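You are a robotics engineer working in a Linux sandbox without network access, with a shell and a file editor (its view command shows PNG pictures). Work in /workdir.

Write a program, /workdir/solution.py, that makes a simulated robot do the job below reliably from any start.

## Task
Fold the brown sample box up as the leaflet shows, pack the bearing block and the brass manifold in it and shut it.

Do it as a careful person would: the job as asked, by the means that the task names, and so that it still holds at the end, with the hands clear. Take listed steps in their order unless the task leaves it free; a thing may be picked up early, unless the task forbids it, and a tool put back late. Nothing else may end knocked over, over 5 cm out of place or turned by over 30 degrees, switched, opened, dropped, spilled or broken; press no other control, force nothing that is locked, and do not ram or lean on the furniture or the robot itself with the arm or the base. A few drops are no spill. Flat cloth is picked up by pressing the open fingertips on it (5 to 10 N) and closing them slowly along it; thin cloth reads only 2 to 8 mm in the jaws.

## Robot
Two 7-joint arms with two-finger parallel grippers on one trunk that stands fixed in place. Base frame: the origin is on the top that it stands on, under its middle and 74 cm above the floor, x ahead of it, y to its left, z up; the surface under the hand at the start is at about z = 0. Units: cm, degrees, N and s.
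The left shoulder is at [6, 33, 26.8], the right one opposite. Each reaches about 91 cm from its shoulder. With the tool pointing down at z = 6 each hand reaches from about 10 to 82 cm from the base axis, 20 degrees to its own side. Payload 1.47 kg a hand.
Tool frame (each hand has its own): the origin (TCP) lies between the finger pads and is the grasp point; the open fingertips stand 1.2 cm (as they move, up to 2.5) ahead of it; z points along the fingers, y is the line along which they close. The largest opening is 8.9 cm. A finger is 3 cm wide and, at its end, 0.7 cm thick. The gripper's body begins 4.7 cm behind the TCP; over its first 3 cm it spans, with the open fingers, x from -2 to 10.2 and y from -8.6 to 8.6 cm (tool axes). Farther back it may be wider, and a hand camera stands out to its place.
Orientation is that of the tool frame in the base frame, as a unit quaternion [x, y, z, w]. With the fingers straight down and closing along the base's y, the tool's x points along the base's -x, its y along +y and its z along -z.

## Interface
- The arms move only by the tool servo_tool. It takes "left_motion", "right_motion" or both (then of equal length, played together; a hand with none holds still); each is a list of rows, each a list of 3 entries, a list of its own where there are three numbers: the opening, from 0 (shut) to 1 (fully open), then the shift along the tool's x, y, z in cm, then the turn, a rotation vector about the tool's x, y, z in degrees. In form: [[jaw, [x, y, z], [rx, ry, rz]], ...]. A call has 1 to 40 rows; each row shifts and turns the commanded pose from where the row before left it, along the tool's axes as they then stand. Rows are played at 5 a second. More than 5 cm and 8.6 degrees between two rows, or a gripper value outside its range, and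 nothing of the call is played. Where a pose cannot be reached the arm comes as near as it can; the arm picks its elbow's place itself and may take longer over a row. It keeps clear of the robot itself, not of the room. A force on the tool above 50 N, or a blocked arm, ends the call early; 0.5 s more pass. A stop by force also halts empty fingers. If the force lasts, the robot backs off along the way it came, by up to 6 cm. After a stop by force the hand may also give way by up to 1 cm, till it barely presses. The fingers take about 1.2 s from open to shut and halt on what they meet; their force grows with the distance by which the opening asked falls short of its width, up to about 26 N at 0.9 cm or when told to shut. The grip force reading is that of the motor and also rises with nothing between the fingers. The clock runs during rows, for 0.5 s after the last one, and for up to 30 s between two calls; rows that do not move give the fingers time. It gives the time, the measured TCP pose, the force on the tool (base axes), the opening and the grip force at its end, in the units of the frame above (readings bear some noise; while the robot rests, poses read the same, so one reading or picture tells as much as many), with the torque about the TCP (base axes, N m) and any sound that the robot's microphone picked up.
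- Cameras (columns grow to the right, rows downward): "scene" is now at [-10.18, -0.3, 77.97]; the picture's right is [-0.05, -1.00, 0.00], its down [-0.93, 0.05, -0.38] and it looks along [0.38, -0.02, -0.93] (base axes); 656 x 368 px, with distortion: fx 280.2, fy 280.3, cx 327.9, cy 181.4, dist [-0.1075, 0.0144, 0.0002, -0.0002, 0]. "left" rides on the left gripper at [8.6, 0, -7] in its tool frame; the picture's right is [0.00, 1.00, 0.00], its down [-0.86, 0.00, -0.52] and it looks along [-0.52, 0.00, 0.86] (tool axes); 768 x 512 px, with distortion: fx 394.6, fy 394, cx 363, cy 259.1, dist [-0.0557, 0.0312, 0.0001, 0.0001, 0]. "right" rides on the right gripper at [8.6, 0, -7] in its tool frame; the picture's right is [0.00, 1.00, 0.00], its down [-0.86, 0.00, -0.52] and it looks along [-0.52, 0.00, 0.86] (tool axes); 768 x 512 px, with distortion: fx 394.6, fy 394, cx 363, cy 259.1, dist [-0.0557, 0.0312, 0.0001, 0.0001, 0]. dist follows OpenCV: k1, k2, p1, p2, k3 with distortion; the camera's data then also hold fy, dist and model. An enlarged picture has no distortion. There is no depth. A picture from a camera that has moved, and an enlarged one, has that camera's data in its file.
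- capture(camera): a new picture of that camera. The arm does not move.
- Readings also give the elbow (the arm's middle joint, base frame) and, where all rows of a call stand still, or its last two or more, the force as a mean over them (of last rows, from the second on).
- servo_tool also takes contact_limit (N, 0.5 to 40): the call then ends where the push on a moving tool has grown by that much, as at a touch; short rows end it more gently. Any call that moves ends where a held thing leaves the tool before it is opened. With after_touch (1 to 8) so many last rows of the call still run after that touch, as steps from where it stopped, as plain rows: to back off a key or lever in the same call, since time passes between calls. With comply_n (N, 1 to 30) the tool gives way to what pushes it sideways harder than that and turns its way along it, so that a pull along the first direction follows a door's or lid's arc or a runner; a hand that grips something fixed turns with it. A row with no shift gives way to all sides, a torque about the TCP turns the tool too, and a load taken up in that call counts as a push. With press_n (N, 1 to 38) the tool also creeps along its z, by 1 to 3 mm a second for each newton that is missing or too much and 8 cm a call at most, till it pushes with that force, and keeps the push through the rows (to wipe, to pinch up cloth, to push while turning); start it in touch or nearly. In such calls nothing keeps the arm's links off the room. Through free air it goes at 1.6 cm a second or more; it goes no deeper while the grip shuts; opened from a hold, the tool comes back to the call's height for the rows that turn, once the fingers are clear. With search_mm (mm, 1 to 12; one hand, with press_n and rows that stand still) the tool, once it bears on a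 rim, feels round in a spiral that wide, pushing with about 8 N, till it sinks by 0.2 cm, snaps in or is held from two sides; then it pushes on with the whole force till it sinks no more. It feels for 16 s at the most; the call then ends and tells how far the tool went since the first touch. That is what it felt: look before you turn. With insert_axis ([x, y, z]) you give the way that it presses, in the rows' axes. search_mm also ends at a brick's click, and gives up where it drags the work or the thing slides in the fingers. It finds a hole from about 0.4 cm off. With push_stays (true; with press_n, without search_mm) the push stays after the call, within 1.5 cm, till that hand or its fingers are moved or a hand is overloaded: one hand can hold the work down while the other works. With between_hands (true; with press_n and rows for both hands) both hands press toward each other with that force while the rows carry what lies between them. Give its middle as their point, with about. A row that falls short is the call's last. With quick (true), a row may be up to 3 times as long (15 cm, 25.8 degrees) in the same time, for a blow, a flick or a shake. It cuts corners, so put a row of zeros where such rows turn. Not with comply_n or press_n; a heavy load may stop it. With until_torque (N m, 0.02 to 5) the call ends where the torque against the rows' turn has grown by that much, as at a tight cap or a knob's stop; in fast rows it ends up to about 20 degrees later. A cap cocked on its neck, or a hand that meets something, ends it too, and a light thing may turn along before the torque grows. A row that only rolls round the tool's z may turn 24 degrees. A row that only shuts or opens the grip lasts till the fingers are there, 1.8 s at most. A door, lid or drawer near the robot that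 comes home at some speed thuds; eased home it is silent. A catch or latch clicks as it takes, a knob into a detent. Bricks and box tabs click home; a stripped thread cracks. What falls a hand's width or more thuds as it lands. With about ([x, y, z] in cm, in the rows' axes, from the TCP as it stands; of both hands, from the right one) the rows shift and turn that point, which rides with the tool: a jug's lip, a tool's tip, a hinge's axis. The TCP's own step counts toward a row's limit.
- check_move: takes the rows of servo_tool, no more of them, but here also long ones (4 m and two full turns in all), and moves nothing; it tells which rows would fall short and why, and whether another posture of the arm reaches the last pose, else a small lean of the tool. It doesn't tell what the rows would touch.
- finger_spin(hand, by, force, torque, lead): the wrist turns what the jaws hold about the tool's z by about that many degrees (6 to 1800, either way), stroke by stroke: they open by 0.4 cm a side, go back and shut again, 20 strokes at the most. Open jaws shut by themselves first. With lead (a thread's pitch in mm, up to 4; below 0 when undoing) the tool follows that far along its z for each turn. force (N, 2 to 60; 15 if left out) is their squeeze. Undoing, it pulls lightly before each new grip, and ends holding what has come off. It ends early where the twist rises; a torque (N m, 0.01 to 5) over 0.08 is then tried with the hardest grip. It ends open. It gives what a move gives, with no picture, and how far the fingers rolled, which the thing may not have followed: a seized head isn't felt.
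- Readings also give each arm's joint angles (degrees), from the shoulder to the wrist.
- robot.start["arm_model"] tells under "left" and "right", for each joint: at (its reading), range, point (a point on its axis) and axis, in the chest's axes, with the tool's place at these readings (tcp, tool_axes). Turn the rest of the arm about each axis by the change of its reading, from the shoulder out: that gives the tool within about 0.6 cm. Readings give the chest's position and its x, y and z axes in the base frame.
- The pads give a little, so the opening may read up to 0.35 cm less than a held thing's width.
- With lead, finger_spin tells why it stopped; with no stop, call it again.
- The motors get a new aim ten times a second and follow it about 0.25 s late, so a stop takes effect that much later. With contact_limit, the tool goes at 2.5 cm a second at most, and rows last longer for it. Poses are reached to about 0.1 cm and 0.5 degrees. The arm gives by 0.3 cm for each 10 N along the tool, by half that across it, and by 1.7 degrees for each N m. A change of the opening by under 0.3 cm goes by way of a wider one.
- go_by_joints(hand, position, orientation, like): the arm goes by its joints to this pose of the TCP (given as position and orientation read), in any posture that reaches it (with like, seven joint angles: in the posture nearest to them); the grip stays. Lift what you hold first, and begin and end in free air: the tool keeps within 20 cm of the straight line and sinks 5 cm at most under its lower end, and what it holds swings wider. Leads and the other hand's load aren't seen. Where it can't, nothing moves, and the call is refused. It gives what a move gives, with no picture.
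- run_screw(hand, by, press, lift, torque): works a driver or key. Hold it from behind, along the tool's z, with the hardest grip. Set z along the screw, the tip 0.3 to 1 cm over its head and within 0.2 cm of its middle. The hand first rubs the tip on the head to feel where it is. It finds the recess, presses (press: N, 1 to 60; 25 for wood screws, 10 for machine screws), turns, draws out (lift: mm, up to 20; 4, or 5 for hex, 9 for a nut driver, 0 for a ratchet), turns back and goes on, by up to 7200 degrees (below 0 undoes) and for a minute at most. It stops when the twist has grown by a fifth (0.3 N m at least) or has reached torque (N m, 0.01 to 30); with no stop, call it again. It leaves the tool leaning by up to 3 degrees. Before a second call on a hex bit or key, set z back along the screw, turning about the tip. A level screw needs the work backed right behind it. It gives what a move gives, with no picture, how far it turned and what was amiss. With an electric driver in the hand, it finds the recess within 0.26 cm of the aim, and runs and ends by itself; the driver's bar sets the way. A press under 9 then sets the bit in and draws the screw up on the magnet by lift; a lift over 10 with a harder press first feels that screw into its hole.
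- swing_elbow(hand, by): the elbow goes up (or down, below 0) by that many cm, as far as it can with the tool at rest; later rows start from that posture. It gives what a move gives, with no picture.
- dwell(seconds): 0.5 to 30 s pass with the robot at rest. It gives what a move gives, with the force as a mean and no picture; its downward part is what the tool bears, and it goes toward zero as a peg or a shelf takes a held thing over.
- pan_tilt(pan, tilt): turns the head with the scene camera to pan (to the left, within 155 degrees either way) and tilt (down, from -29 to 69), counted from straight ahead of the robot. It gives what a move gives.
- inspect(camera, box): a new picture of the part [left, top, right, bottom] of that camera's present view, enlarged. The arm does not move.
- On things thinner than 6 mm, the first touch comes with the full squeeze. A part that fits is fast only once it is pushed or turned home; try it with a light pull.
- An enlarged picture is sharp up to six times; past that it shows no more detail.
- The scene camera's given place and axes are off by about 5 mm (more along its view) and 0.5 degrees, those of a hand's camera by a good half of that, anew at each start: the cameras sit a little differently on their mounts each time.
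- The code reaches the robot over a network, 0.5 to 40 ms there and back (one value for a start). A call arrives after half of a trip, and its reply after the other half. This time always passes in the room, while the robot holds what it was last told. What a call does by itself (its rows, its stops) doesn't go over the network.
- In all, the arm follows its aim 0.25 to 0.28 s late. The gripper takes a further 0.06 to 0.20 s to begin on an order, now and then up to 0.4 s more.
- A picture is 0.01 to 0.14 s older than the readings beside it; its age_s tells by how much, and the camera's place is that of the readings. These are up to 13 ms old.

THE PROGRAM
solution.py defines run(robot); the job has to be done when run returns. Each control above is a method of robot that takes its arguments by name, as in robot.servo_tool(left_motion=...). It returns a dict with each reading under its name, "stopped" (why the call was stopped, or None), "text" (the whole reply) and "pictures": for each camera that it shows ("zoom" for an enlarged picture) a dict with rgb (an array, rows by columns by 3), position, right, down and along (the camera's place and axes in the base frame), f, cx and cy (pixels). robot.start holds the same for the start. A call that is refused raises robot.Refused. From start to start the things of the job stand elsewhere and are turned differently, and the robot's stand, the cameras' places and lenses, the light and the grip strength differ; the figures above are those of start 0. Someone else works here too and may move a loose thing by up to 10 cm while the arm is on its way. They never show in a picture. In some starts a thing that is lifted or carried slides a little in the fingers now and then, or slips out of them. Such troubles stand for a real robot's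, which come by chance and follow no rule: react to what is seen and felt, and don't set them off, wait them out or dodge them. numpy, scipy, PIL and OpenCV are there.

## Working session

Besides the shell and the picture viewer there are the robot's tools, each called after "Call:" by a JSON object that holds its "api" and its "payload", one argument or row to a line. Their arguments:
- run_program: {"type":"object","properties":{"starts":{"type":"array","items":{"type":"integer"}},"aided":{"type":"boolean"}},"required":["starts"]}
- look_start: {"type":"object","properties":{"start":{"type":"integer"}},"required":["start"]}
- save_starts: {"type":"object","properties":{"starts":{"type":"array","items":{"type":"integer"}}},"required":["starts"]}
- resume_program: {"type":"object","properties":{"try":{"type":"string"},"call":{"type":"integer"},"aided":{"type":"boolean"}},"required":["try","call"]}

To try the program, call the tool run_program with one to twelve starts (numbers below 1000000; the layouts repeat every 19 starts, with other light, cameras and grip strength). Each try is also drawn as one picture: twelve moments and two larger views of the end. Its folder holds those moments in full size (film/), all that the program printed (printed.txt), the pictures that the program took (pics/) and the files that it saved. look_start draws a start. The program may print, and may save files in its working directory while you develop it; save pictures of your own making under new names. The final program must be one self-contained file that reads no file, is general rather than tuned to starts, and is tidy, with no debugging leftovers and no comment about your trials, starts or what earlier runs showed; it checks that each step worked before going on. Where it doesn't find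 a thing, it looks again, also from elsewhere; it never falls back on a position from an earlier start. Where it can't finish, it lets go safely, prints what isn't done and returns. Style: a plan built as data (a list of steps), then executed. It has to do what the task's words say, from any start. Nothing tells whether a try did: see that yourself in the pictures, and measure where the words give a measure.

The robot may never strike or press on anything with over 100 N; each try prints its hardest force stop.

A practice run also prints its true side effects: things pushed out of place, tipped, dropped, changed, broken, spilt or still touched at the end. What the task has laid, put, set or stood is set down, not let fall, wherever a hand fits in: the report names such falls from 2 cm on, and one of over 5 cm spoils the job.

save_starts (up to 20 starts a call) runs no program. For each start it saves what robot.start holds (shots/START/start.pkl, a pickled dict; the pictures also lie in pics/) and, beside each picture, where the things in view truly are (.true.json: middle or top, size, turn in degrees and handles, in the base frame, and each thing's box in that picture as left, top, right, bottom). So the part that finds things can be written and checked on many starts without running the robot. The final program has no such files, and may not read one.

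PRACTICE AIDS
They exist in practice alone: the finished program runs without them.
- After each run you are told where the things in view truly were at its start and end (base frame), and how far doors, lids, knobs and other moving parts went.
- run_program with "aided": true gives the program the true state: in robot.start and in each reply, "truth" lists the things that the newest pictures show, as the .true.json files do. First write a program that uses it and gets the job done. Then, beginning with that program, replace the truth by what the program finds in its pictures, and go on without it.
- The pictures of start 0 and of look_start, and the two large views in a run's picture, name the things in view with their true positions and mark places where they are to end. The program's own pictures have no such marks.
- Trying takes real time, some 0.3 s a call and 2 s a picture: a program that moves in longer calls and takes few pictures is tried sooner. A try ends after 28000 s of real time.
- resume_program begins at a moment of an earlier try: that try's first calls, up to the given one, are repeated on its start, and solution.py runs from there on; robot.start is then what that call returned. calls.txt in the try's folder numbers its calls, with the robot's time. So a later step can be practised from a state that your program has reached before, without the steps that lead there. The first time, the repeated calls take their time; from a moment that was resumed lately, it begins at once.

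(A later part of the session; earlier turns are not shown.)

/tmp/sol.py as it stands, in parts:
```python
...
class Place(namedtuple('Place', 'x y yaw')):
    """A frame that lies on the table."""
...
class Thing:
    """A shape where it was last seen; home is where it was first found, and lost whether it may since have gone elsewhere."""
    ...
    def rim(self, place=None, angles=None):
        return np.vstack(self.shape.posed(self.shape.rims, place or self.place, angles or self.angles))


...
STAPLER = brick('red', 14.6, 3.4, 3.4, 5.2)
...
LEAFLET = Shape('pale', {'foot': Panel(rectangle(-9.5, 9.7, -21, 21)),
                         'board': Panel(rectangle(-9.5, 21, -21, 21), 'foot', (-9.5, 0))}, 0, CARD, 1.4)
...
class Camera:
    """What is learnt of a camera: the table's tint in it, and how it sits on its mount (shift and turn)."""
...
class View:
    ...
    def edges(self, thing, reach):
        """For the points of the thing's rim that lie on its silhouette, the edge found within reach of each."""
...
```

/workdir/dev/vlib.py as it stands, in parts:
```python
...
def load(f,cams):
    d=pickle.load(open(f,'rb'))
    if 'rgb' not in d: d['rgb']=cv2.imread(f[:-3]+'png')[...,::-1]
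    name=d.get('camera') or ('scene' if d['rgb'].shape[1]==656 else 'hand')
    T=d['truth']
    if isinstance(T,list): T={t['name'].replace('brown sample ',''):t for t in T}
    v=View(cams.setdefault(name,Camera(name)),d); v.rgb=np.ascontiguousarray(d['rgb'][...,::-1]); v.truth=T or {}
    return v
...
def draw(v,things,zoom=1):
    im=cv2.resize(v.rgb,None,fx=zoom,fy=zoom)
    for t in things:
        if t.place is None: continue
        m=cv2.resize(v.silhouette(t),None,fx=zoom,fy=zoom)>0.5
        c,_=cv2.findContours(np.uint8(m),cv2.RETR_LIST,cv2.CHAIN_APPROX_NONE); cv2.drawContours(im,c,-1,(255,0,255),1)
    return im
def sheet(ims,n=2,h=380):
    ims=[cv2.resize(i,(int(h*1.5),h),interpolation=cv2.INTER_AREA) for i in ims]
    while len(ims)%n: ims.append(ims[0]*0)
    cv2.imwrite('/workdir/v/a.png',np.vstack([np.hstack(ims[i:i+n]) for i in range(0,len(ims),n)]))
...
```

```bash
cd /workdir && cat src/f_fold.py
```

```text
# ---------------------------------------------------------------- folding

Station = namedtuple('Station', 'x y room')     # where the box lies for a step, and the room it needs before the leaflet
NEAR_SIDE, FAR_SIDE, FRONT = (Station(27, -2.5, room) for room in (14.5, 17.2, 13.1))
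LID = Station(26, -16, 15.9)

Hold = namedtuple('Hold', 'side y lean')        # which hand holds the box down, where, and leaning how far to the lid
RIGHT_HOLD, LEFT_HOLD, LID_HOLD = Hold(-1, -5, -18), Hold(1, 5.5, 28), Hold(-1, 19, -15)
HOLDING_FORCE = 30

# Card springs back, so each panel is bent past its angle and kept there for some seconds.
Crease = namedtuple('Crease', 'station hold hinge out length camera aside lap bend seconds rest least')
CREASES = {
    'near wall': Crease(NEAR_SIDE, RIGHT_HOLD, (-8.65, -0.5), 180, 5.25, -90, -2, 1.6, 144.5, 6, 86, 78),
    'far wall': Crease(FAR_SIDE, RIGHT_HOLD, (8.65, -0.5), 0, 5.25, 90, 2, 1.6, 144.5, 6, 86, 78),
    'far wing': Crease(LID, LID_HOLD, (8.2, 23.5), 0, 4.45, 90, 0, 1.3, 153, 6, 92, 86),
    'near wing': Crease(LID, LID_HOLD, (-8.2, 23.5), 180, 4.45, -90, 0, 1.3, 153, 6, 92, 86),
    'flap': Crease(LID, LID_HOLD, (0, 28.9), 90, 4.5, -90, 0, 1.3, 95, 1, 52, 38)}
WALL = 5.55                                     # from the hinge at a front or back wall's foot to that at its top


def forward(angle):
    """In the box's plane of y and z, the direction of a front panel that is raised by this angle."""
    return np.array([-cosd(angle), sind(angle)])


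def backward(angle):
    return np.array([cosd(angle), sind(angle)])


def on_lid(back, lid, along):
    """The y and z of a point on the outside of the lid."""
    slope = back + lid
    return (8.15, CARD / 2) + WALL * backward(back) + along * backward(slope) + CARD / 2 * backward(slope - 90)


class Folder:
    """Folds and shuts the box. Mostly one hand holds it down while the other works, and looks from its own end."""

    def __init__(self, rig, table, mover):
        self.rig, self.table, self.mover, self.box = rig, table, mover, table.box
        self.hold = None
        self.unsure = ()
        self.locked = False

    def hand(self, side):
        return self.rig.left if side > 0 else self.rig.right

    def angle(self, hinge):
        return self.box.angles.get(hinge, 0)

    def look(self, expected=()):
        """Has the free hands wait beside the box and look at it. The hinges being worked on may be at any angle."""
        box = self.box
        box.angles.update(expected)
        hands = [hand for hand in self.rig.hands if not self.hold or self.hold.side != hand.side]
        for hand in sorted(hands, key=lambda hand: -hand.side * hand.aim.p[1]):
            hand.travel(box.place.tool((0, 4 + 26 * hand.side, 25), down(90 * hand.side), opening=0), 22)
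        views = self.table.views(*(hand.name for hand in hands))
        crease = self.angle('bottom') + self.angle('back')
        if 10 < crease < 60 and not self.hold:
            guess_angles(box, views, [{'bottom': crease, 'back': 0}, {'bottom': 0, 'back': crease}])
        springy = [name for name in (('bottom', 'back') if self.locked else ('far wall', 'near wall', 'front')) if self.angle(name) > 5]
        for _ in range(2):
            for hinge in self.unsure:
                guess_angles(box, views, [{hinge: angle} for angle in range(0, 111, 10)])
            found = self.table.follow(box, views, sorted({*springy, *self.unsure}))
        if not found:
            raise Trouble('lost sight of the box')

    def get_ready(self, station, hold, *hinges):
        """Has the box lie at the station and be held as told, for work on these hinges. Returns the working hand."""
        box, self.unsure = self.box, hinges
        place = self.table.place_of(station) if station else box.place
        slack = (2, 8) if self.angle('bottom') + self.angle('back') > 10 else (1, 3.5)
        if hold != self.hold or not box.place.near(place, *slack):
            self.release()
        if not self.hold:
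            self.look()
            if station and not box.place.near(place, *slack):
                self.mover.drag_box(place)
                self.look()
        if hold:
            self.hold_down(hold)
            return self.hand(-hold.side)
        return self.rig.right

    def hold_down(self, hold):
        hand, spot = self.hand(hold.side), np.array([0, hold.y, CARD + FINGER_END * abs(sind(hold.lean))])
        if self.hold:
            hand.bear_down(HOLDING_FORCE)
            return
        hinge, lid_up = np.array([0, 8.15, CARD / 2]), max(0, self.angle('back'))
        arc = [self.box.place.tool(hinge + turn(X, angle) @ (spot - hinge), down(0, hold.lean, 90), opening=0)
               for angle in np.linspace(lid_up, 0, 1 + int(lid_up / 3))]
        hand.move(raised(backed(arc[0], 10), 22))
        if hand is self.rig.right:
            hand.centre_elbow()
        hand.move(backed(arc[0], 6), backed(arc[0], 2), backed(arc[0], 0.7), *arc, rest=3)
        self.hold = hold
        self.box.angles.update(bottom=self.angle('bottom') + lid_up, back=0)
        hand.bear_down(HOLDING_FORCE)
        show(hand, 'holds', self.box.place)  #D
        self.look()
        if np.linalg.norm(self.box.place.local(hand.at(TIP)) - spot) > 1.2:
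            raise Trouble('the box is not held where it should be')

    def release(self):
        if self.hold:
            hand, self.hold = self.hand(self.hold.side), None
            hand.move(backed(hand.pose, 0.4), step=0.5)
            hand.move(backed(hand.aim, 10))

    def lift_edge(self, hand, hinge, length, camera, angle):
        """Presses a finger's pad on a flat panel's edge and takes that up by friction, so that it stays off the table."""
        R = down(camera, 6)

        def pad_at(out, z):
            return hinge.tool((out, 0, z), R, pad_end(R, X, 4), 4)

        def push():
            return hand.force @ hinge.axes[:, 0]

        hand.move(pad_at(length + 0.8, 12), pad_at(length + 0.8, 3))
        low = 0.04
        for newtons in (13, 14, 15, 16, 16, 16):
            hand.move(pad_at(length + 0.8, 0.6), *(pad_at(length + gap, low) for gap in (0.7, 0.1, -0.45)), rest=3)
            show(hand, 'touch %.2f' % low, hinge)  #D
            height = hand.at(pad_end(R, X, 4))[2]
            if height > 0.17:
                low = max(-0.25, low - height + 0.08)
                continue
            pressed = length - 0.45 - min(0.8, 0.062 * (newtons - push()))
            hand.move(pad_at(pressed, low), rest=2)
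            hand.move(*(pad_at(pressed - (length - 0.7) * (1 - cosd(a)), low + (length - 0.28) * sind(a))
                        for a in between(0, angle, 11)), rest=3)
            show(hand, 'lifted', hinge)  #D
            held = push() > 2
            hand.move(pad_at(length + 0.9, (length - 0.28) * sind(angle)))
            if held:
                hand.move(pad_at(length + 0.9, 12))
                return
        raise Trouble('the edge did not come up')

    def bend(self, hand, hinge, crease, start):
        """Pushes a raised panel over with the pad of the outer finger, and lets it come back slowly."""
        length, radius = crease.length, crease.length - crease.lap

        def pad_at(out, z, lean=6):
            R = down(crease.camera, lean)
            return hinge.tool((out, 0, z), R, pad_end(R, X, 4), 4)

        def by_edge(a, gap=0.0):
            return pad_at(length * cosd(a) + gap, CARD / 2 + length * sind(a) - crease.lap)

        def by_face(a):
            out, z = radius * backward(a) + CARD / 2 * backward(a - 90)
            return pad_at(out, z + CARD / 2, 6 + max(0, a - 130) / 2)

        def reached():
            out, _, z = hinge.local(hand.at(pad_end(down(crease.camera), X, 4)))
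            return azimuth((out, z - CARD / 2))

        start = np.clip(start - 12, 22, 80)
        hand.move(raised(by_edge(start, 1.2), 14), by_edge(start, 1.2))
        aim = crease.bend + 2
        hand.move(*map(by_edge, np.arange(start, 90, 6)), *map(by_face, np.linspace(90, aim, 9)), rest=3)
        for _ in range(4):
            if reached() > crease.bend - 1.5:
                break
            aim += min(8, 1.3 * (crease.bend - 0.5 - reached()))
            hand.move(by_face(aim), rest=3)
        show(hand, 'bent %.1f' % reached(), hinge)  #D
        self.rig.call('dwell', seconds=crease.seconds)
        hand.move(*map(by_face, between(aim, crease.rest - 17, 8)), rest=1)
        hand.move(raised(hand.aim, 12))

    def fold(self, name):
        """Folds up a side wall, a wing of the lid or its flap."""
        crease = CREASES[name]
        hand = self.get_ready(crease.station, crease.hold, name)
        if self.angle(name) < 14:
            self.lift_edge(hand, self.box.place.moved(*crease.hinge, crease.out), crease.length, crease.camera, 50)
            self.look({name: 19})
            if self.angle(name) < 5:
                raise Trouble(f'the {name} still lies flat')
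            self.get_ready(crease.station, crease.hold, name)
        self.bend(hand, self.box.place.moved(*crease.hinge, crease.out).moved(0, crease.aside), crease, self.angle(name))
        self.look({name: crease.rest})
        if self.angle(name) < crease.least:
            raise Trouble(f'the {name} stands at only {self.angle(name):.0f} degrees')

    def fold_ear(self, side, end):
        """Sweeps an ear inward with the shut fingers, low down so that its wall is not pushed over."""
        name = f'{side} {end} ear'
        s, e = (1 if side == 'far' else -1), (1 if end == 'back' else -1)
        camera, lean = (75, 19) if side == 'far' else (15, 10)
        hand = self.get_ready(FAR_SIDE if side == 'far' else FRONT, RIGHT_HOLD if end == 'back' else LEFT_HOLD, name)

        def behind(a, z, gap=0.0):
            R = down(e * camera, np.interp(a, (40, 90, 140), (lean, 0, -8)), 90 - 90 * s)
            along, push = np.array([-s * sind(a), e * cosd(a), 0]), np.array([-s * cosd(a), -e * sind(a), 0])
            fingers = np.abs(push @ R[:, :2]) @ (1.5, np.interp(a, (40, 90, 140), (0.75, 1.2, 0.8)))
            return self.box.place.tool((8.8 * s, 7.85 * e, z) + 4 * along - (fingers + CARD / 2 + gap) * push, R, opening=0)

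        hand.move(behind(-20, 12, 0.7), behind(-20, 4, 0.7), behind(-20, 0.9, 0.7))
        hand.move(*(behind(a, np.interp(a, (40, 90), (0.9, 1.6))) for a in np.linspace(-20, 150, 28)), rest=2)
        show(hand, 'ear', self.box.place)  #D
        self.rig.call('dwell', seconds=5)
        hand.move(*(behind(a, 1.6) for a in between(150, 95, 5)), behind(95, 1.6, 1), behind(95, 12, 1))
        self.look({name: 88})
        if self.angle(name) < 60:
            raise Trouble(f'the {name} still stands out')

    def straighten(self, side, hold):
        """Nudges a side wall upright again after its ears are in."""
        name, s = f'{side} wall', 1 if side == 'far' else -1
        hand = self.get_ready(FAR_SIDE if side == 'far' else FRONT, hold, name)

        def beside(x, z):
            return self.box.place.tool((s * (x + 1.2), 4 * hand.side, z), down(90 * hand.side), opening=0)

        hand.move(beside(11.5, 12), beside(11.5, 2.2), beside(10.2, 2.2), beside(8.7, 2.2), rest=4)
        hand.move(beside(10.5, 2.2), beside(10.5, 12))
        self.look({name: 86})
        if self.angle(name) < 82:
            raise Trouble(f'the {name} leans out at {self.angle(name):.0f} degrees')

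    def raise_front(self):
        """Takes up the end of the inner wall, and by that the front wall."""
        hand, reach, lap = self.get_ready(FRONT, LEFT_HOLD, 'front'), 10.7, 1.2
        if self.angle('front') < 10:
            self.lift_edge(hand, self.box.place.moved(0, -14.05, -90), 5.55, 90, 45)
            self.look({'strip': 5, 'inner': 8})
            self.get_ready(FRONT, LEFT_HOLD, 'front')
        hinge, R = self.box.place.moved(0, -8.15, -90), down(90, 10)

        def by_edge(a, gap=0.0):
            return hinge.tool((reach * cosd(a) + gap, 0, max(0.1, 0.1 + reach * sind(a) - lap)), R, pad_end(R, X, 4), 4)

        start = np.clip(self.angle('front'), 5, 60)
        hand.move(raised(by_edge(start, 1.8), 15), raised(by_edge(start, 1.8), 5), by_edge(start, 1.6), by_edge(start), rest=2)
        hand.move(*(by_edge(a, -0.15) for a in between(start, 102, 24)), rest=2)
        show(hand, 'front', hinge)  #D
        self.rig.call('dwell', seconds=4)
        hand.move(*(by_edge(a, 0.5) for a in between(102, 40, 6)), raised(by_edge(40, 0.5), 15))
        self.look({'front': 46, 'strip': 9, 'inner': 10})
        if self.angle('front') < 32:
            raise Trouble('the front wall did not stay up')

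    def curl_inner_wall(self):
        """Pushes the inner wall over the ears and down into the box, which leaves it hooked.

        The crease on top only takes once the ears give way, and they are jammed while the front wall bears on them.
        """
        hand, R = self.get_ready(FRONT, LEFT_HOLD, 'front', 'inner'), down(0, 5, -90)

        def tips(*points):
            return [self.box.place.tool((0, y, z), R, opening=0) for y, z in points]

        hand.move(*tips((-19, 13), (-19, 6.5), (-17, 6.5)))
        hand.move(*tips((-14, 7.8), (-10.5, 9.6), (-8.1, 10.1), (-6.4, 9.2), (-5.6, 8.1), (-5.9, 7)), step=0.5)
        for y in (-6.2, -6.6, -7):
            hand.move(*tips((y, 6.1), (y, 4.9)), step=0.3, rest=3)
            show(hand, 'creased', self.box.place)  #D
            if hand.force[2] < 14:
                break
        hand.move(*tips((y, 4.5)), step=0.3, rest=3)
        show(hand, 'creased', self.box.place)  #D
        hand.move(*tips((-5.4, 5.5), (-3.6, 5), (-3.3, 4.2), (-3.8, 3), (-4.8, 1.9)), step=0.4)
        self.rig.call('dwell', seconds=5)
        show(hand, 'curled', self.box.place)  #D
        resisted = np.linalg.norm(hand.force) > 2
        hand.move(*tips((-3.6, 2.8), (-3, 3.7), (-2.6, 4.7), (-2, 8), (-5, 13)), step=1.5)
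        if not resisted:
            raise Trouble('the fingers missed the inner wall')
        self.look({'front': 52, 'strip': 57, 'inner': 30})

    def lock_inner_wall(self):
        """Pinches the inner wall against the front wall and presses its tabs into their slots."""
        hand, box = self.get_ready(FRONT, LEFT_HOLD, 'front', 'inner'), self.box

        def jaws(y, z, opening, lean=0, squeeze=0.0):
            R = down(0, lean, -90)
            return box.place.tool((0, y, z), R, pad_end(R, -Y, opening), opening - squeeze)

        if self.angle('front') < 70:
            self.rig.heard = ''
            hand.move(jaws(-13.5, 13, 8.6, 7), jaws(-13.5, 4, 8.6, 7))
            hand.move(*(jaws(-8.3 - 5.6 * cosd(a), z, opening, 7) for a, z, opening in np.linspace((45, 4, 8.6), (89, 4.7, 7), 9)), rest=2)
            hand.move(jaws(-8.35, 4.7, 6, 7), jaws(-8.35, 4.7, 5.5, 7, 0.7), rest=3)
            for z, opening, lean in ((3.7, 5.45, 6), (2.7, 5.2, 5), (1.8, 4.6, 4), (1, 3.8, 3), (0.6, 2.8, 2), (0.6, 2, 0), (0.7, 1.4, 0)):
                hand.move(jaws(-8.35, z, opening, lean, 0.5), step=0.3, rest=2)
                show(hand, 'roll', box.place)  #D
                if hand.width > opening + 1.8:
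                    raise Trouble('the inner wall is wedged')
        else:
            hand.move(jaws(-9.2, 13, 4), jaws(-9.2, 0.8, 4))
        hand.move(jaws(-8.35, 0.8, 1, 0, 1), step=0.3, rest=4)
        show(hand, 'pinch', box.place)  #D
        if not 0.5 < hand.width < 1.4:
            raise Trouble('the inner wall does not lie against the front wall')
        hand.grip(3)
        show(hand, 'roll', box.place)  #D
        hand.move(raised(hand.aim, 10.5))
        hand.grip(0)
        for x in (0, 3, -3):
            above, touch, pressed = (box.place.tool((x, -7.8, z), down(0), opening=0) for z in (8, 6.2, 5.1))
            hand.move(above, touch)
            hand.move(pressed, step=0.15, rest=8)
            show(hand, 'press', box.place)  #D
            hand.move(above, step=1)
            if self.rig.heard.count('click') >= 2:
                break
        self.look({'front': 89.5, 'strip': 86, 'inner': 93})
        if self.angle('front') < 70:
            box.angles.update(strip=57, inner=50)
        if self.angle('front') < 70 or self.rig.heard.count('click') < 2:
            raise Trouble('the tabs have not clicked home')
        self.locked = True
        box.angles.update({name: 90 for name, angle in box.angles.items() if angle > 60})

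    def tip_tray(self, angles, seconds=0.0):
        """Pinches the far wall and turns the tray about the back wall's foot through these angles."""
        hand = self.rig.right

        def pinch(angle, opening=None):
            tilt = turn(X, -angle)
            return self.box.place.tool((0, 8.15, CARD / 2) + tilt @ (8.65, -6.65, 1.85), tilt @ down(90, 37, -90), opening=opening)

        start = self.angle('bottom')
        self.mover.make_room_for(hand)
        hand.move(self.box.place.tool((6, -14, 24), down(0), opening=3), backed(pinch(start), 12), backed(pinch(start), 6))
        hand.move(pinch(start), step=2)
        hand.grip(0)
        show(hand, 'tray', self.box.place)  #D
        if not 0.1 < hand.width < 1:
            raise Trouble('the side wall is not in the fingers')
        for angle in angles:
            hand.move(*map(pinch, between(start, angle, int(abs(angle - start) / 5.5) + 1)), rest=1 + int(5 * seconds), carrying=True)
            start, seconds = angle, 0
        hand.grip(3)
        hand.move(backed(hand.aim, 10), self.box.place.tool((6, -6, 24), down(0)))

    def fold_back(self):
        """Creases the back wall by standing the tray on it. The box may then rest on its lid as well as on its bottom."""
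        self.get_ready(LID, None, 'bottom')
        self.tip_tray((88, 38), seconds=2)
        self.look({'bottom': 33, 'back': 0})
        if self.angle('bottom') + self.angle('back') < 20:
            raise Trouble('the back wall has not kept its crease')

    def set_upright(self):
        """Lays the box on its bottom again."""
        self.get_ready(None, None, 'bottom', 'back')
        if self.angle('bottom') > 5:
            self.tip_tray((0,))
            self.look({'back': self.angle('back') + self.angle('bottom'), 'bottom': 0})
        if self.angle('bottom') > 5:
            raise Trouble('the box does not lie on its bottom')
        self.box.angles['bottom'] = 0

    def shut(self):
        """The left hand swings the lid over and steadies it; the right stops the box, tucks the flap in and presses."""
        self.get_ready(None, None, 'back', 'lid')
        rig, left, right = self.rig, self.rig.left, self.rig.right

        def tip_at(yz, lean, side):
            R = down(0, lean, 90)
            return self.box.place.tool((1, *yz), R, TIP + side * FINGER_END * Y * np.sign(R[1, 1]), 0)

        def swinging(back, lid, along, lap, lean):
            return tip_at(on_lid(back, lid, along) - (0, lap), lean, -1)

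        def spread(yz, lean, opening):
            R = down(0, lean, 90)
            return self.box.place.tool((1, *yz), R, pad_end(R, -Y, opening), opening)

        def cupping(gap):
            point = on_lid(90, 90 - gap, 7.95)
            span = (8.35, 4.3) - point
            return spread(point, -azimuth(span), min(OPEN, np.linalg.norm(span)))

        def tucking(flap, lap):
            return tip_at(on_lid(88, 68, 15.1) + 4.5 * backward(156 + flap) + (0.2, -lap - 0.15), -20, 1)

        if not self.is_shut():
            right.move(tip_at((-12, 14), -50, 1), tip_at((-10, 3.8), -50, 1), tip_at((-8.35, 3.8), -50, 1))
            keys = [(min(30, self.angle('back')), 0, 15.2, 1, 24), (50, 6, 15.2, 1.6, 30), (62, 11, 15.2, 2.2, 35), (72, 16, 11.5, 0, 35),
                    (85, 25, 8, 0, 30), (90, 38, 6.3, 0, 25), (90, 52, 6.6, 0, 25), (90, 65, 7, 0, 22)]
            end = on_lid(*keys[0][:3])
            left.move(tip_at(end + (4, 9), 24, -1), tip_at(end + (2, -1), 24, -1), swinging(*keys[0]))
            left.move(*(swinging(*key) for key in through(keys[:-1], 6)), rest=1)
            rig.play({left: [swinging(*key) for key in through(keys[-2:], 6)], right: [tip_at((-10.5, 3.8), -50, 1)]}, rest=1)
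            for hand in rig.hands: show(hand, 'swung', self.box.place)  #D
            point = on_lid(*keys[-1][:3])
            left.move(*(spread(point, 20, opening) for opening in between(0, OPEN, 15)), rest=3)
            left.move(spread(point, 30, OPEN), cupping(24), step=1, swivel=4)
            right.move(tip_at((-13, 4.8), -45, 1), tip_at((-12.5, 9), -25, 1), tucking(35, 1.2))
            self.table.views('right', 'left')  #D
            right.move(*(tucking(*key) for key in through([(35, 1.2), (104, 0.7)], 12)), rest=2)
            for hand in rig.hands: show(hand, 'tucked', self.box.place)  #D
            self.table.views('right', 'left')  #D
            rig.play({left: [cupping(gap) for gap in between(24, 12, 8)], right: [tip_at((-6.4, 6.8), -25, 1)]}, rest=2)
            for hand in rig.hands: show(hand, 'lowered', self.box.place)  #D
            right.move(tip_at((-9, 7), -25, 1), step=0.6)
            self.table.views('right', 'left')  #D
            right.move(tip_at((-9, 11), -25, 1), tip_at((-5.5, 11), -20, -1), tip_at((-5.5, 9), -20, -1))
            right.move(tip_at((-5.5, 5.7), -20, -1), step=0.4, rest=6)
            for hand in rig.hands: show(hand, 'pressed', self.box.place)  #D
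            left.shift(self.box.place.axes @ Y, step=0.5)
            left.shift(self.box.place.axes @ (0, 8, 14))
            right.shift(2 * Z, step=0.5)
            self.look({'back': 88, 'lid': 92, 'flap': 88})
        if not self.is_shut():
            raise Trouble('the lid has not stayed shut')
        self.box.angles.update(back=88, lid=92)

    def is_shut(self):
        return self.angle('back') > 80 and self.angle('back') + self.angle('lid') > 172
```

```bash
cd /workdir && cat src/g_job.py src/z_dev.py src/x1.py dev/build.py dev/vlib.py dev/lg.sh dev/tv5.py dev/sheet.py
```

```text
# ---------------------------------------------------------------- the job

WORK_AREA = at_height(rectangle(6, 44, -27.5, 36), 0)
TRIES = 3
TRIES = 2  #D


class Job(Folder):
    """The folding, with what comes before and after it."""

    def __init__(self, robot):
        rig = Rig(robot)
        table = Table(rig)
        super().__init__(rig, table, Mover(rig, table))
        self.set_aside = []

    def look_round(self):
        rig, table = self.rig, self.table
        rig.play({hand: [raised(hand.aim, 40)._replace(opening=0)] for hand in rig.hands})
        rig.call('pan_tilt', pan=0, tilt=62)
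        table.survey(table.things, at_least=2)
        table.rail.place = table.rail.place.moved(0, table.rail.place.local(table.leaflet.place.origin)[1])

    def place_for_leaflet(self):
        """A place against the rail that leaves the most room for folding."""
        table = self.table

        def merit(place):
            covered = footprint([table.leaflet.swept(place)], table.grid)
            return min(43.5, table.room_before(place)) - 0.1 * place.distance(table.leaflet.home) - 0.005 * (covered & ~table.bare).sum()

        return max([table.leaflet.place] + [table.rail.place.moved(-10.4, shift) for shift in range(-16, 17, 2)], key=merit)

    def park(self, needed, reserved=(), also=()):
        """Carries the loose things out of the zones that are needed now, to places outside the reserved ones too."""
        table = self.table
        for thing in table.loose:
            if footprint(needed, thing.rim()[:, 0], 1).any():
                others = [np.vstack(other.corners()) for other in table.things + table.stand if other is not thing]
                spots = table.spots(thing, [*needed, *reserved, *others], 2.5, (0, -45, 45))
                self.note_moved(thing)
                self.mover.carry(thing, spots, also=also)

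    def note_moved(self, thing):
        if thing not in (self.table.block, self.table.manifold, *self.set_aside):
            self.set_aside.append(thing)

    def areas_for_box(self):
        return [WORK_AREA, self.box.swept(Place(*FRONT[:2], 0))]

    def move_leaflet_away(self):
        leaflet, target = self.table.leaflet, self.place_for_leaflet()
        log('   leaflet to', np.array(target), self.table.room_before(target))  #D
        if leaflet.place.distance(target) > 0.7:
            self.park([leaflet.swept(target)], self.areas_for_box(), leaflet.corners(target))
            self.note_moved(leaflet)
            self.mover.slide_leaflet(target)
        if self.table.room_before(leaflet.place) < 38:
            raise Trouble('the leaflet leaves too little room')

    def clear_work_area(self):
        leaflet = self.table.leaflet
        self.park(self.areas_for_box(), [leaflet.swept(leaflet.home)])

    def lay_out_blank(self):
        """Drags the blank to where it is folded, and learns on it how the hands' cameras sit."""
        table, views = self.table, []
        self.mover.drag_box(table.place_of(NEAR_SIDE))
        for camera, y in ((-90, 24), (0, 16), (90, 20)):
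            poses = {hand: self.box.place.tool((0, 4 + hand.side * y, 22), down(camera * hand.side), opening=0) for hand in self.rig.hands}
            if views:
                self.rig.play({hand: [pose] for hand, pose in poses.items()})
            else:
                for hand, pose in poses.items():
                    hand.travel(pose, 22)
            views += table.views('left', 'right')
        if not table.follow(self.box, views) or fit(self.box, views, cameras=[table.cameras['left'], table.cameras['right']]) < 0.85:
            raise Trouble('the blank does not look as it should')
        told(self.box); log('   mounts', table.cameras['left'].mount, table.cameras['right'].mount)  #D

    def pack(self, part, x):
        """Lays a part on the box's bottom, lengthwise; the way leads round the lid where that allows a lower one."""
        thing, place = getattr(self.table, part), self.box.place
        routes = [()] + [place.world([(side, 27, 0), (side, -2, 0)])[:, :2] for side in (-13, 13)]
        if thing.place.distance(place.moved(x, 0)) > 1.5:
            self.mover.carry(thing, [place.moved(x, 0, 90), place.moved(x, 0, -90)], CARD, routes)

    def push_box_aside(self):
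        """Takes the box out of the way of the things that are to go back."""
        table, box = self.table, self.box
        table.block.place = table.manifold.place = None
        with_fingers = at_height(rectangle(-8.5, 8.5, -4.5, 4.5), 0)
        needed = [thing.swept(thing.home) if thing is table.leaflet else thing.home.world(with_fingers) for thing in self.set_aside]
        others = [np.vstack(other.corners()) for other in (table.leaflet, table.rail, table.stapler, *table.stand)]
        for _ in range(5):
            if not footprint(needed, box.rim()[:, 0], 0.7).any():
                return
            self.mover.push_box(table.spots(box, needed + others, 1.5))
        raise Trouble('the box is still in the way')

    def put_back(self):
        while self.set_aside:
            thing = self.set_aside[-1]
            if not thing.place.near(thing.home, 2, 8):
                if thing is self.table.leaflet:
                    self.mover.slide_leaflet(thing.home)
                else:
                    self.mover.carry(thing, [thing.home])
            self.set_aside.pop()

    def stand_clear(self):
        for hand in self.rig.hands:
            self.table.look_out(hand)

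    def let_go(self):
        """Sets down what a hand carries and draws both hands back, the holding one last."""
        for hand in sorted(self.rig.hands, key=lambda hand: bool(self.hold) and self.hold.side == hand.side):
            if self.hold and self.hold.side == hand.side:
                self.release()
            hand.let_go()

    def recover(self):
        self.let_go()
        lost = [thing for thing in self.table.things if thing.lost]
        if lost:
            self.table.survey(lost)


Step = namedtuple('Step', 'name action arguments', defaults=[()])
PLAN = [
    Step('look over the table', Job.look_round),
    Step('move the leaflet away', Job.move_leaflet_away),
    Step('clear the work area', Job.clear_work_area),
    Step('lay the blank out', Job.lay_out_blank),
    Step('fold up the near side wall', Job.fold, ['near wall']),
    Step('fold up the far side wall', Job.fold, ['far wall']),
    Step('fold in the far back ear', Job.fold_ear, ['far', 'back']),
    Step('fold in the far front ear', Job.fold_ear, ['far', 'front']),
    Step('straighten the far side wall', Job.straighten, ['far', LEFT_HOLD]),
    Step('fold in the near front ear', Job.fold_ear, ['near', 'front']),
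    Step('fold in the near back ear', Job.fold_ear, ['near', 'back']),
    Step('straighten the near side wall', Job.straighten, ['near', RIGHT_HOLD]),
    Step('fold up the front wall', Job.raise_front),
    Step('roll the inner wall over the ears', Job.curl_inner_wall),
    Step('click the tabs home', Job.lock_inner_wall),
    Step('fold the back wall', Job.fold_back),
    Step('fold the far wing', Job.fold, ['far wing']),
    Step('fold the near wing', Job.fold, ['near wing']),
    Step('fold the flap', Job.fold, ['flap']),
    Step('set the box on its bottom', Job.set_upright),
    Step('pack the bearing block', Job.pack, ['block', 3.1]),
    Step('pack the manifold', Job.pack, ['manifold', -3.5]),
    Step('shut the box', Job.shut),
    Step('push the box aside', Job.push_box_aside),
    Step('put back what was moved', Job.put_back),
    Step('take the hands away', Job.stand_clear)]


def attempt(job, step):
    """Tries a step a few times. Returns whether it worked."""
    for again in range(TRIES):
        try:
            if again:
                job.recover()
            step.action(job, *step.arguments)
            return True
        except Trouble as trouble:
            print(f'Trying to {step.name}: {trouble}.')
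            log('TROUBLE', trouble); [show(hand, '', job.box.place) for hand in job.rig.hands]  #D
    return False


def run(robot):
    job = Job(robot)
    for number, step in enumerate(PLAN):
        if skipped(job, number, step): continue  #D
        if not attempt(job, step):
            attempt(job, Step('let go', Job.let_go))
            print('Not done: ' + '; '.join(left.name for left in PLAN[number:]) + '.')
            return
    print('The box is folded, packed and shut.')


# ---- development only
import pickle, base64, traceback, zlib, io, time as _time
np.set_printoptions(precision=2, suppress=True, linewidth=200)
_LOG = open('log.txt', 'w')
DEV = dict(calls=0, time=0.0, k=0, old={}, truth={}, stop=99, resume=None, t0=_time.time())
NAMES = {'box right side': 'far wall', 'box left side': 'near wall', 'box right back ear': 'far back ear', 'box left back ear': 'near back ear', 'box right front ear': 'far front ear', 'box left front ear': 'near front ear', 'box front wall': 'front', 'box wall top': 'strip', 'box inner wall': 'inner', 'box back wall': 'back', 'box lid': 'lid', 'box lid flap': 'flap', 'box right lid wing': 'far wing', 'box left lid wing': 'near wing'}
def _ab(n): return {'far wing': 'fg', 'near wing': 'ng', 'flap': 'fl', 'bottom': 'bo'}.get(n) or ''.join(w[0] for w in n.split())
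_print = print
def log(*a): _print('%5.0f' % DEV['time'], *a, file=_LOG, flush=True)
def note(r):
    DEV['time'] = r.get('time', DEV['time'])
    extra = [l for l in r['text'].split('\n') if l and 'as far as the arm can: row 1\n' not in l + '\n' and not l.startswith(('time', 'left_', 'right_', 'chest', 'head', 'left joints', 'right joints', 'stops so far'))]
    if extra: log('   >>', ' | '.join(extra)[:240])
class Counting:
    def __init__(s, robot): s.r = robot; s.start = DEV['resume']['start'] if DEV['resume'] else robot.start; s.Refused = robot.Refused
    def __getattr__(s, name):
        def f(**kw):
            DEV['calls'] += 1
            return getattr(s.r, name)(**kw)
        return f
def keep(reply, camera):
    DEV['k'] += 1
    pic = reply['pictures'][camera]; T = {t['name'].replace('brown sample ', ''): t for t in reply.get('truth') or []}
    cv2.imwrite('p%02d.png' % DEV['k'], pic['rgb'][:, :, ::-1])
    pickle.dump(dict({k: v for k, v in pic.items() if k != 'rgb'}, truth=T, camera=camera), open('p%02d.pkl' % DEV['k'], 'wb'))
    DEV['truth'].update(T); old = DEV['old']
    ch = {NAMES[k]: t['now'] for k, t in T.items() if k in NAMES and abs(t['now'] - old.get(NAMES[k], 0)) > 1.5}
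    old.update(ch)
    if ch: log('  [%d%s]' % (DEV['k'], camera[0]), ' '.join('%s=%.0f' % (_ab(k), v) for k, v in ch.items()))
def told(thing, share=None):
    T = DEV['truth']; t = T.get({'manifold': 'brass manifold'}.get(thing.name, thing.name)); e = ''; p = thing.place
    if t:
        true = Place(*t['centre'][:2], t['yaw'] + (90 if thing.name == 'leaflet' else 0))
        if thing.name == 'box' and t['centre'][2] > 1 and 'box lid' in T: true = Place(*T['box lid']['centre'][:2], t['yaw']).moved(0, -21.15)
        e = 'err %.2f %.2f %.1f' % (p.x - true.x, p.y - true.y, wrap(p.yaw - true.yaw, thing.shape.period))
    old = DEV.setdefault('seen', {}); ch = {n: a for n, a in thing.angles.items() if thing.name == 'box' and abs(a - old.get(n, 0)) > 1.5}; old.update(ch)
    line = '%s (%.1f %.1f %.1f) %s %s' % (thing.name, *p, e, ' '.join('%s=%.0f' % (_ab(n), a) for n, a in ch.items()))
    log('  <%d>' % DEV['k'], line, '' if share is None else 'sh %.2f' % share)
def show(hand, tag='', frame=None):
    f = frame or BASE; p, R, _ = hand.pose
    log('  ', tag, hand.name[0], 'tip', f.local(p + R @ TIP), 'err', (p - hand.aim.p) @ f.axes, 'F', (hand.force @ f.axes).round().astype(int), 'w', hand.width, hand.reading('joint angles').round().astype(int))
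def _slim(r): return {k: v for k, v in r.items() if k not in ('pictures', 'truth')}
def skipped(job, number, step):
    table, rig, S = job.table, job.rig, DEV['resume']
    if S:
        if number < S['number']: return True
        for t, (place, home, angles) in zip(table.things, S['things']): t.place, t.home, t.angles = place and Place(*place), home and Place(*home), angles
        for n, (tint, mount) in S['cameras'].items(): table.cameras[n].tint, table.cameras[n].mount = tint, mount
        for h, a in zip(rig.hands, S['aims']): h.aim = Pose(*a); h.astray = False
        table.bare = S['bare']; job.hold = S['hold'] and Hold(*S['hold']); job.locked = number > 14; job.set_aside = [table.things[i] for i in S['aside']]
        rig.readings = S['readings']; rig.heard = S['heard']; DEV.update(S['dev'], resume=None)
    if number >= DEV['stop']: return True
    log('== %d %s  call %d  real %.0f' % (number, step.name, DEV['calls'], _time.time() - DEV['t0']))
    pickle.dump(dict(number=number, start=_slim(rig.robot.start), readings=_slim(rig.readings), heard=rig.heard, bare=table.bare, hold=job.hold and tuple(job.hold),
                     things=[(t.place and tuple(t.place), t.home and tuple(t.home), t.angles) for t in table.things], aims=[tuple(h.aim) for h in rig.hands],
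                     cameras={n: (c.tint, c.mount) for n, c in table.cameras.items()}, aside=[table.things.index(t) for t in job.set_aside],
                     dev={k: DEV[k] for k in ('calls', 'time', 'k', 'old')}), open('state%02d.pkl' % number, 'wb'))
_run = run
def run(robot):
    try: _run(Counting(robot))
    except Exception: log(traceback.format_exc()); raise
    log('END call %d real %.0f' % (DEV['calls'], _time.time() - DEV['t0']))
if 'dry' not in __import__('os').getcwd(): print = lambda *a: log('PRINT', str(a[0])[:100]) if not str(a[0]).startswith('Trying') else None
def peek(self, tag, hand):
    r = self.rig.robot.capture(camera='left' if self.hold else 'scene'); keep(r, 'left') if tag.startswith('*') else None
    T = {t['name'].replace('brown sample box', '').strip(): t for t in r['truth']}
    g = lambda n: T[n]['now'] if n in T else np.nan
    s = np.nan
    if 'inner wall' in T:
        t = T['inner wall']; d = (np.array(t['centre']) - t['pivot']) @ self.box.place.axes
        if 'handles' in t: d = (np.array(t['handles'][0]) - t['pivot']) @ self.box.place.axes
        s = np.degrees(np.arctan2(d[2], -d[1])) % 360 - g('front wall') - g('inner wall')
    log('  %s f=%.0f s=%.0f(%.0f) i=%.0f ears %.0f %.0f walls %.1f %.1f' % (tag, g('front wall'), s, g('wall top'), g('inner wall'), g('left front ear'), g('right front ear'), g('left side'), g('right side')),
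        'tip', self.box.place.local(hand.at(TIP))[1:], 'F', (hand.force @ self.box.place.axes).round()[1:], 'w', hand.width, 'box', T['']['centre'] if '' in T else '', 'L', self.rig.left.force.round())
_show = show
def show(hand, tag='', frame=None):
    if tag in ('roll', 'pinch', 'press', 'creased', 'curled'): peek(JOB[0], tag, hand)
    else: _show(hand, tag, frame)
JOB = []
_init = Job.__init__
def init(self, robot): _init(self, robot); JOB.append(self)
Job.__init__ = init
TRIES = 1
"""build.py final | build.py [stop=N] [resume=RUN:STEP] [extra=file] [out=file]"""
import sys,glob,pickle,base64,zlib,re
opt=dict((a.split('=')+[''])[:2] for a in sys.argv[1:])
src=''.join(open(f).read() for f in sorted(glob.glob('/workdir/src/[a-g]_*.py')))
if 'final' in opt:
    src=''.join(l for l in src.splitlines(True) if not l.rstrip().endswith('#D'))
else:
    src+=open('/workdir/src/z_dev.py').read()
    if 'stop' in opt: src+="DEV['stop']=%s\n"%opt['stop']
    if 'resume' in opt:
        r,n=opt['resume'].split(':'); f,=glob.glob('/workdir/runs/%s/state%02d.pkl'%(r,int(n))); raw=open(f,'rb').read()
        src+="DEV['resume']=pickle.loads(zlib.decompress(base64.b64decode(%r)))\n"%base64.b64encode(zlib.compress(raw))
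        print('resume',f.split('/')[-2],'call',pickle.loads(raw)['dev']['calls'])
    if 'extra' in opt: src+=open(opt['extra']).read()
compile(src,'solution.py','exec')
open(opt.get('out','/workdir/solution.py'),'w').write(src); print(len(src.splitlines()),'lines')
import pickle,glob,time,sys,os
exec(open('/workdir/src/a_geom.py').read()+open('/workdir/src/b_vision.py').read())
np.set_printoptions(precision=2,suppress=True,linewidth=200)
def load(f,cams):
    d=pickle.load(open(f,'rb'))
    if 'rgb' not in d: d['rgb']=cv2.imread(f[:-3]+'png')[...,::-1]
    name=d.get('camera') or ('scene' if d['rgb'].shape[1]==656 else 'hand')
    T=d['truth']
    if isinstance(T,list): T={t['name'].replace('brown sample ',''):t for t in T}
    v=View(cams.setdefault(name,Camera(name)),d); v.rgb=np.ascontiguousarray(d['rgb'][...,::-1]); v.truth=T or {}
    return v
def truth(s):
    T={}
    for f in glob.glob('/workdir/shots/%d/pics/*.true.json'%(s%19)):
        import json
        T.update({t['name'].replace('brown sample ',''):t for t in json.load(open(f))['things']})
    return T
def draw(v,things,zoom=1):
    im=cv2.resize(v.rgb,None,fx=zoom,fy=zoom)
    for t in things:
        if t.place is None: continue
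        m=cv2.resize(v.silhouette(t),None,fx=zoom,fy=zoom)>0.5
        c,_=cv2.findContours(np.uint8(m),cv2.RETR_LIST,cv2.CHAIN_APPROX_NONE); cv2.drawContours(im,c,-1,(255,0,255),1)
    return im
def sheet(ims,n=2,h=380):
    ims=[cv2.resize(i,(int(h*1.5),h),interpolation=cv2.INTER_AREA) for i in ims]
    while len(ims)%n: ims.append(ims[0]*0)
    cv2.imwrite('/workdir/v/a.png',np.vstack([np.hstack(ims[i:i+n]) for i in range(0,len(ims),n)]))
def err(t,T,key,dy=0):
    if key not in T or t.place is None: return 'n/a'
    c=T[key]['centre']; return '%5.2f %5.2f %5.1f'%(t.place.x-c[0],t.place.y-c[1],wrap(t.place.yaw-T[key].get('yaw',0)-dy,t.shape.period))
# lg.sh RUN FROMSTEP [TOSTEP] [width]
awk -v a="$2" -v b="${3:-99}" '/== [0-9]+ /{for(i=1;i<=NF;i++) if($i=="==") n=$(i+1)} n+0>=a && n+0<=b' /workdir/runs/$1/log.txt | sed -E 's/; the commanded pose.*//; s/ \(the readings are.*//; s/array//g; s/ +/ /g; s/\[ /[/g; s/ \]/]/g; s/the force on the tool/F/' | cut -c1-${4:-150}
exec(open('/workdir/dev/vlib.py').read())
# usage: run state k... ; draws silhouette at truth/fitted
r=sys.argv[1]; S=pickle.load(open('runs/%s/state%02d.pkl'%(r,int(sys.argv[2])),'rb')); r='runs/'+r
cams={}
for n,(t,m) in S['cameras'].items(): cams[n]=Camera(n); cams[n].tint,cams[n].mount=t,m
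V=[load('%s/p%02d.pkl'%(r,int(k)),cams) for k in sys.argv[3:]]; T={}
for v in V: T.update(v.truth)
B=Thing('box',BLANK,S['things'][2][2],Place(*S['things'][2][0]))
if 'box' in T and T['box']['centre'][2]<1: B.place=Place(*T['box']['centre'][:2],T['box']['yaw'])
print(fit(B,V,reaches=(1.2,.7,.4)),err(B,T,'box'),[(e.right,e.wrong) for e in (v.edges(B,.4) for v in V)])
ims=[]
for v in V: ims+=[draw(v,[B]),cv2.cvtColor(np.uint8(127+127*v.scores['card']),cv2.COLOR_GRAY2BGR)]
sheet(ims,h=330)
import sys,cv2,glob,os,numpy as np
d=max(glob.glob('/workdir/runs/*/'),key=os.path.getmtime)
a=sys.argv[1:]
if a and a[0].startswith('r'): d=glob.glob('/workdir/runs/%s_*/'%a[0][1:])[0]; a=a[1:]
ims=[]
for k in a:
    im=cv2.imread(d+('p%02d.png'%int(k) if k.isdigit() else k+'.png'))
    w=600 if len(a)<=4 else 450
    im=cv2.resize(im,(w,int(w*im.shape[0]/im.shape[1])),interpolation=cv2.INTER_AREA)
    im=cv2.copyMakeBorder(im,0,max(0,w*2//3-im.shape[0]),0,0,0)[:w*2//3]
    cv2.putText(im,k,(5,22),0,0.7,(0,255,255),2); ims.append(im)
n=2 if len(a)<=4 else 3
while len(ims)%n: ims.append(ims[0]*0)
cv2.imwrite('/workdir/v/a.png',np.vstack([np.hstack(ims[i:i+n]) for i in range(0,len(ims),n)]))
```

```bash
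cd /workdir && sh dev/lg.sh 067_start25 0 3 | head -60; ls runs/067_start25 | head -80 | tr '\n' ' '
```

```text
 0 == 0 look over the table call 0 real 0
 4 by joints right [45. 8. 6. 79. -1. 93. -130.] [-29. -62. -4. 134. 13. 81. -30.]
 10 by joints left [-52. -15. 27. 102. 7. 91. 154.] [-29. -62. -4. 134. 13. 81. -30.]
 21 <5> leaflet (45.9 9.3 -43.0) err -0.25 0.17 0.0 
 21 <5> rail (46.4 -24.8 -45.0) 
 21 <5> box (24.8 30.0 -34.7) err 0.10 0.27 1.3 
 21 <5> stapler (16.8 -13.0 33.5) 
 21 <5> bearing block (36.5 -20.8 55.2) err -0.16 0.07 0.2 
 21 <5> manifold (58.7 42.3 -40.8) err -0.08 0.31 0.2 
 21 == 1 move the leaflet away call 19 real 29
 21 leaflet to [67.14 10.61 -45.] 44.20554318237523
 21 slide right [3.5 -20. 22.67] [-0.35 0.71 -0.61] [0.35 0.71 0.61] [67.14 10.61 -45.]
 26 elbow l tip [57.48 16.87 41.35] err [-0.03 -0.12 -0.11] F [0 0 0] w 0.0 [-30 -17 44 107 5 55 14]
 30 elbow r tip [57.28 -17.18 41.39] err [-0.24 -0.18 -0.07] F [0 0 0] w 0.02 [-29 -18 43 108 5 55 14]
 33 LOST leaflet 0.00
 33 TROUBLE the leaflet is not where it was
 33 l tip [-2.4 32.55 37.4] err [-0.21 -0.02 -0.06] F [0 -1 0] w 0.0 [-28 -29 -14 126 16 60 -47]
 33 r tip [31. -29.54 25.99] err [-0.05 -0.03 -0.09] F [0 1 0] w 5.52 [9 -52 1 165 60 57 -54]
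 38 <9> leaflet (45.9 9.2 -43.3) err -0.21 0.05 -0.3 
 38 leaflet to [67.14 10.61 -45.] 44.20554318237523
 38 slide right [3.5 -20. 22.67] [-0.35 0.71 -0.61] [0.35 0.71 0.61] [67.14 10.61 -45.]
 44 LOST leaflet 0.00
 44 TROUBLE the leaflet is not where it was
 44 l tip [-2.36 32.55 37.29] err [-0.16 -0.01 -0.17] F [0 0 0] w 0.0 [-28 -29 -14 126 16 59 -47]
 44 r tip [30.86 -29.53 25.91] err [-0.16 0.05 -0.17] F [1 -1 0] w 5.55 [8 -53 3 165 61 57 -55]
 44 PRINT Not done: move the leaflet away; clear the work area; lay the blank out; fold up the near side wall;
 44 END call 34 real 56
calls.txt film film.png log.txt p01.pkl p01.png p02.pkl p02.png p03.pkl p03.png p04.pkl p04.png p05.pkl p05.png p06.pkl p06.png p07.pkl p07.png p08.pkl p08.png p09.pkl p09.png p10.pkl p10.png pics printed.txt solution.py state00.pkl state01.pkl 
```

```bash
cd /workdir && cat > dev/tv6.py <<'E'
exec(open('/workdir/dev/vlib.py').read())
r=sys.argv[1]; S=pickle.load(open('runs/%s/state%02d.pkl'%(r,int(sys.argv[2])),'rb')); r='runs/'+r
cams={}
for n,(t,m) in S['cameras'].items(): cams[n]=Camera(n); cams[n].tint,cams[n].mount=t,m; print(n,t,m)
V=[load('%s/p%02d.pkl'%(r,int(k)),cams) for k in sys.argv[3:]]
L=Thing('leaflet',LEAFLET,S['things'][0][2],Place(*S['things'][0][0]))
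St=Thing('stapler',STAPLER,{},Place(*S['things'][3][0]))
ims=[]
for v in V:
    e=v.edges(L,1.2); print(len(e.index),e.right,e.wrong, len(L.rim()))
    ims+=[draw(v,[L,St]),cv2.cvtColor(np.uint8(127+127*v.scores['pale']),cv2.COLOR_GRAY2BGR)]
sheet(ims,h=400)
E
python dev/tv6.py 067_start25 1 3 6
```

```text
scene [-0.26  0.07] [-0.16  0.2  -0.01 -1.6  -0.47 -0.11]
left [-0.32  0.  ] [0. 0. 0. 0. 0. 0.]
right [-0.28 -0.04] [0. 0. 0. 0. 0. 0.]
5 4 174 268
2 2 178 268
```

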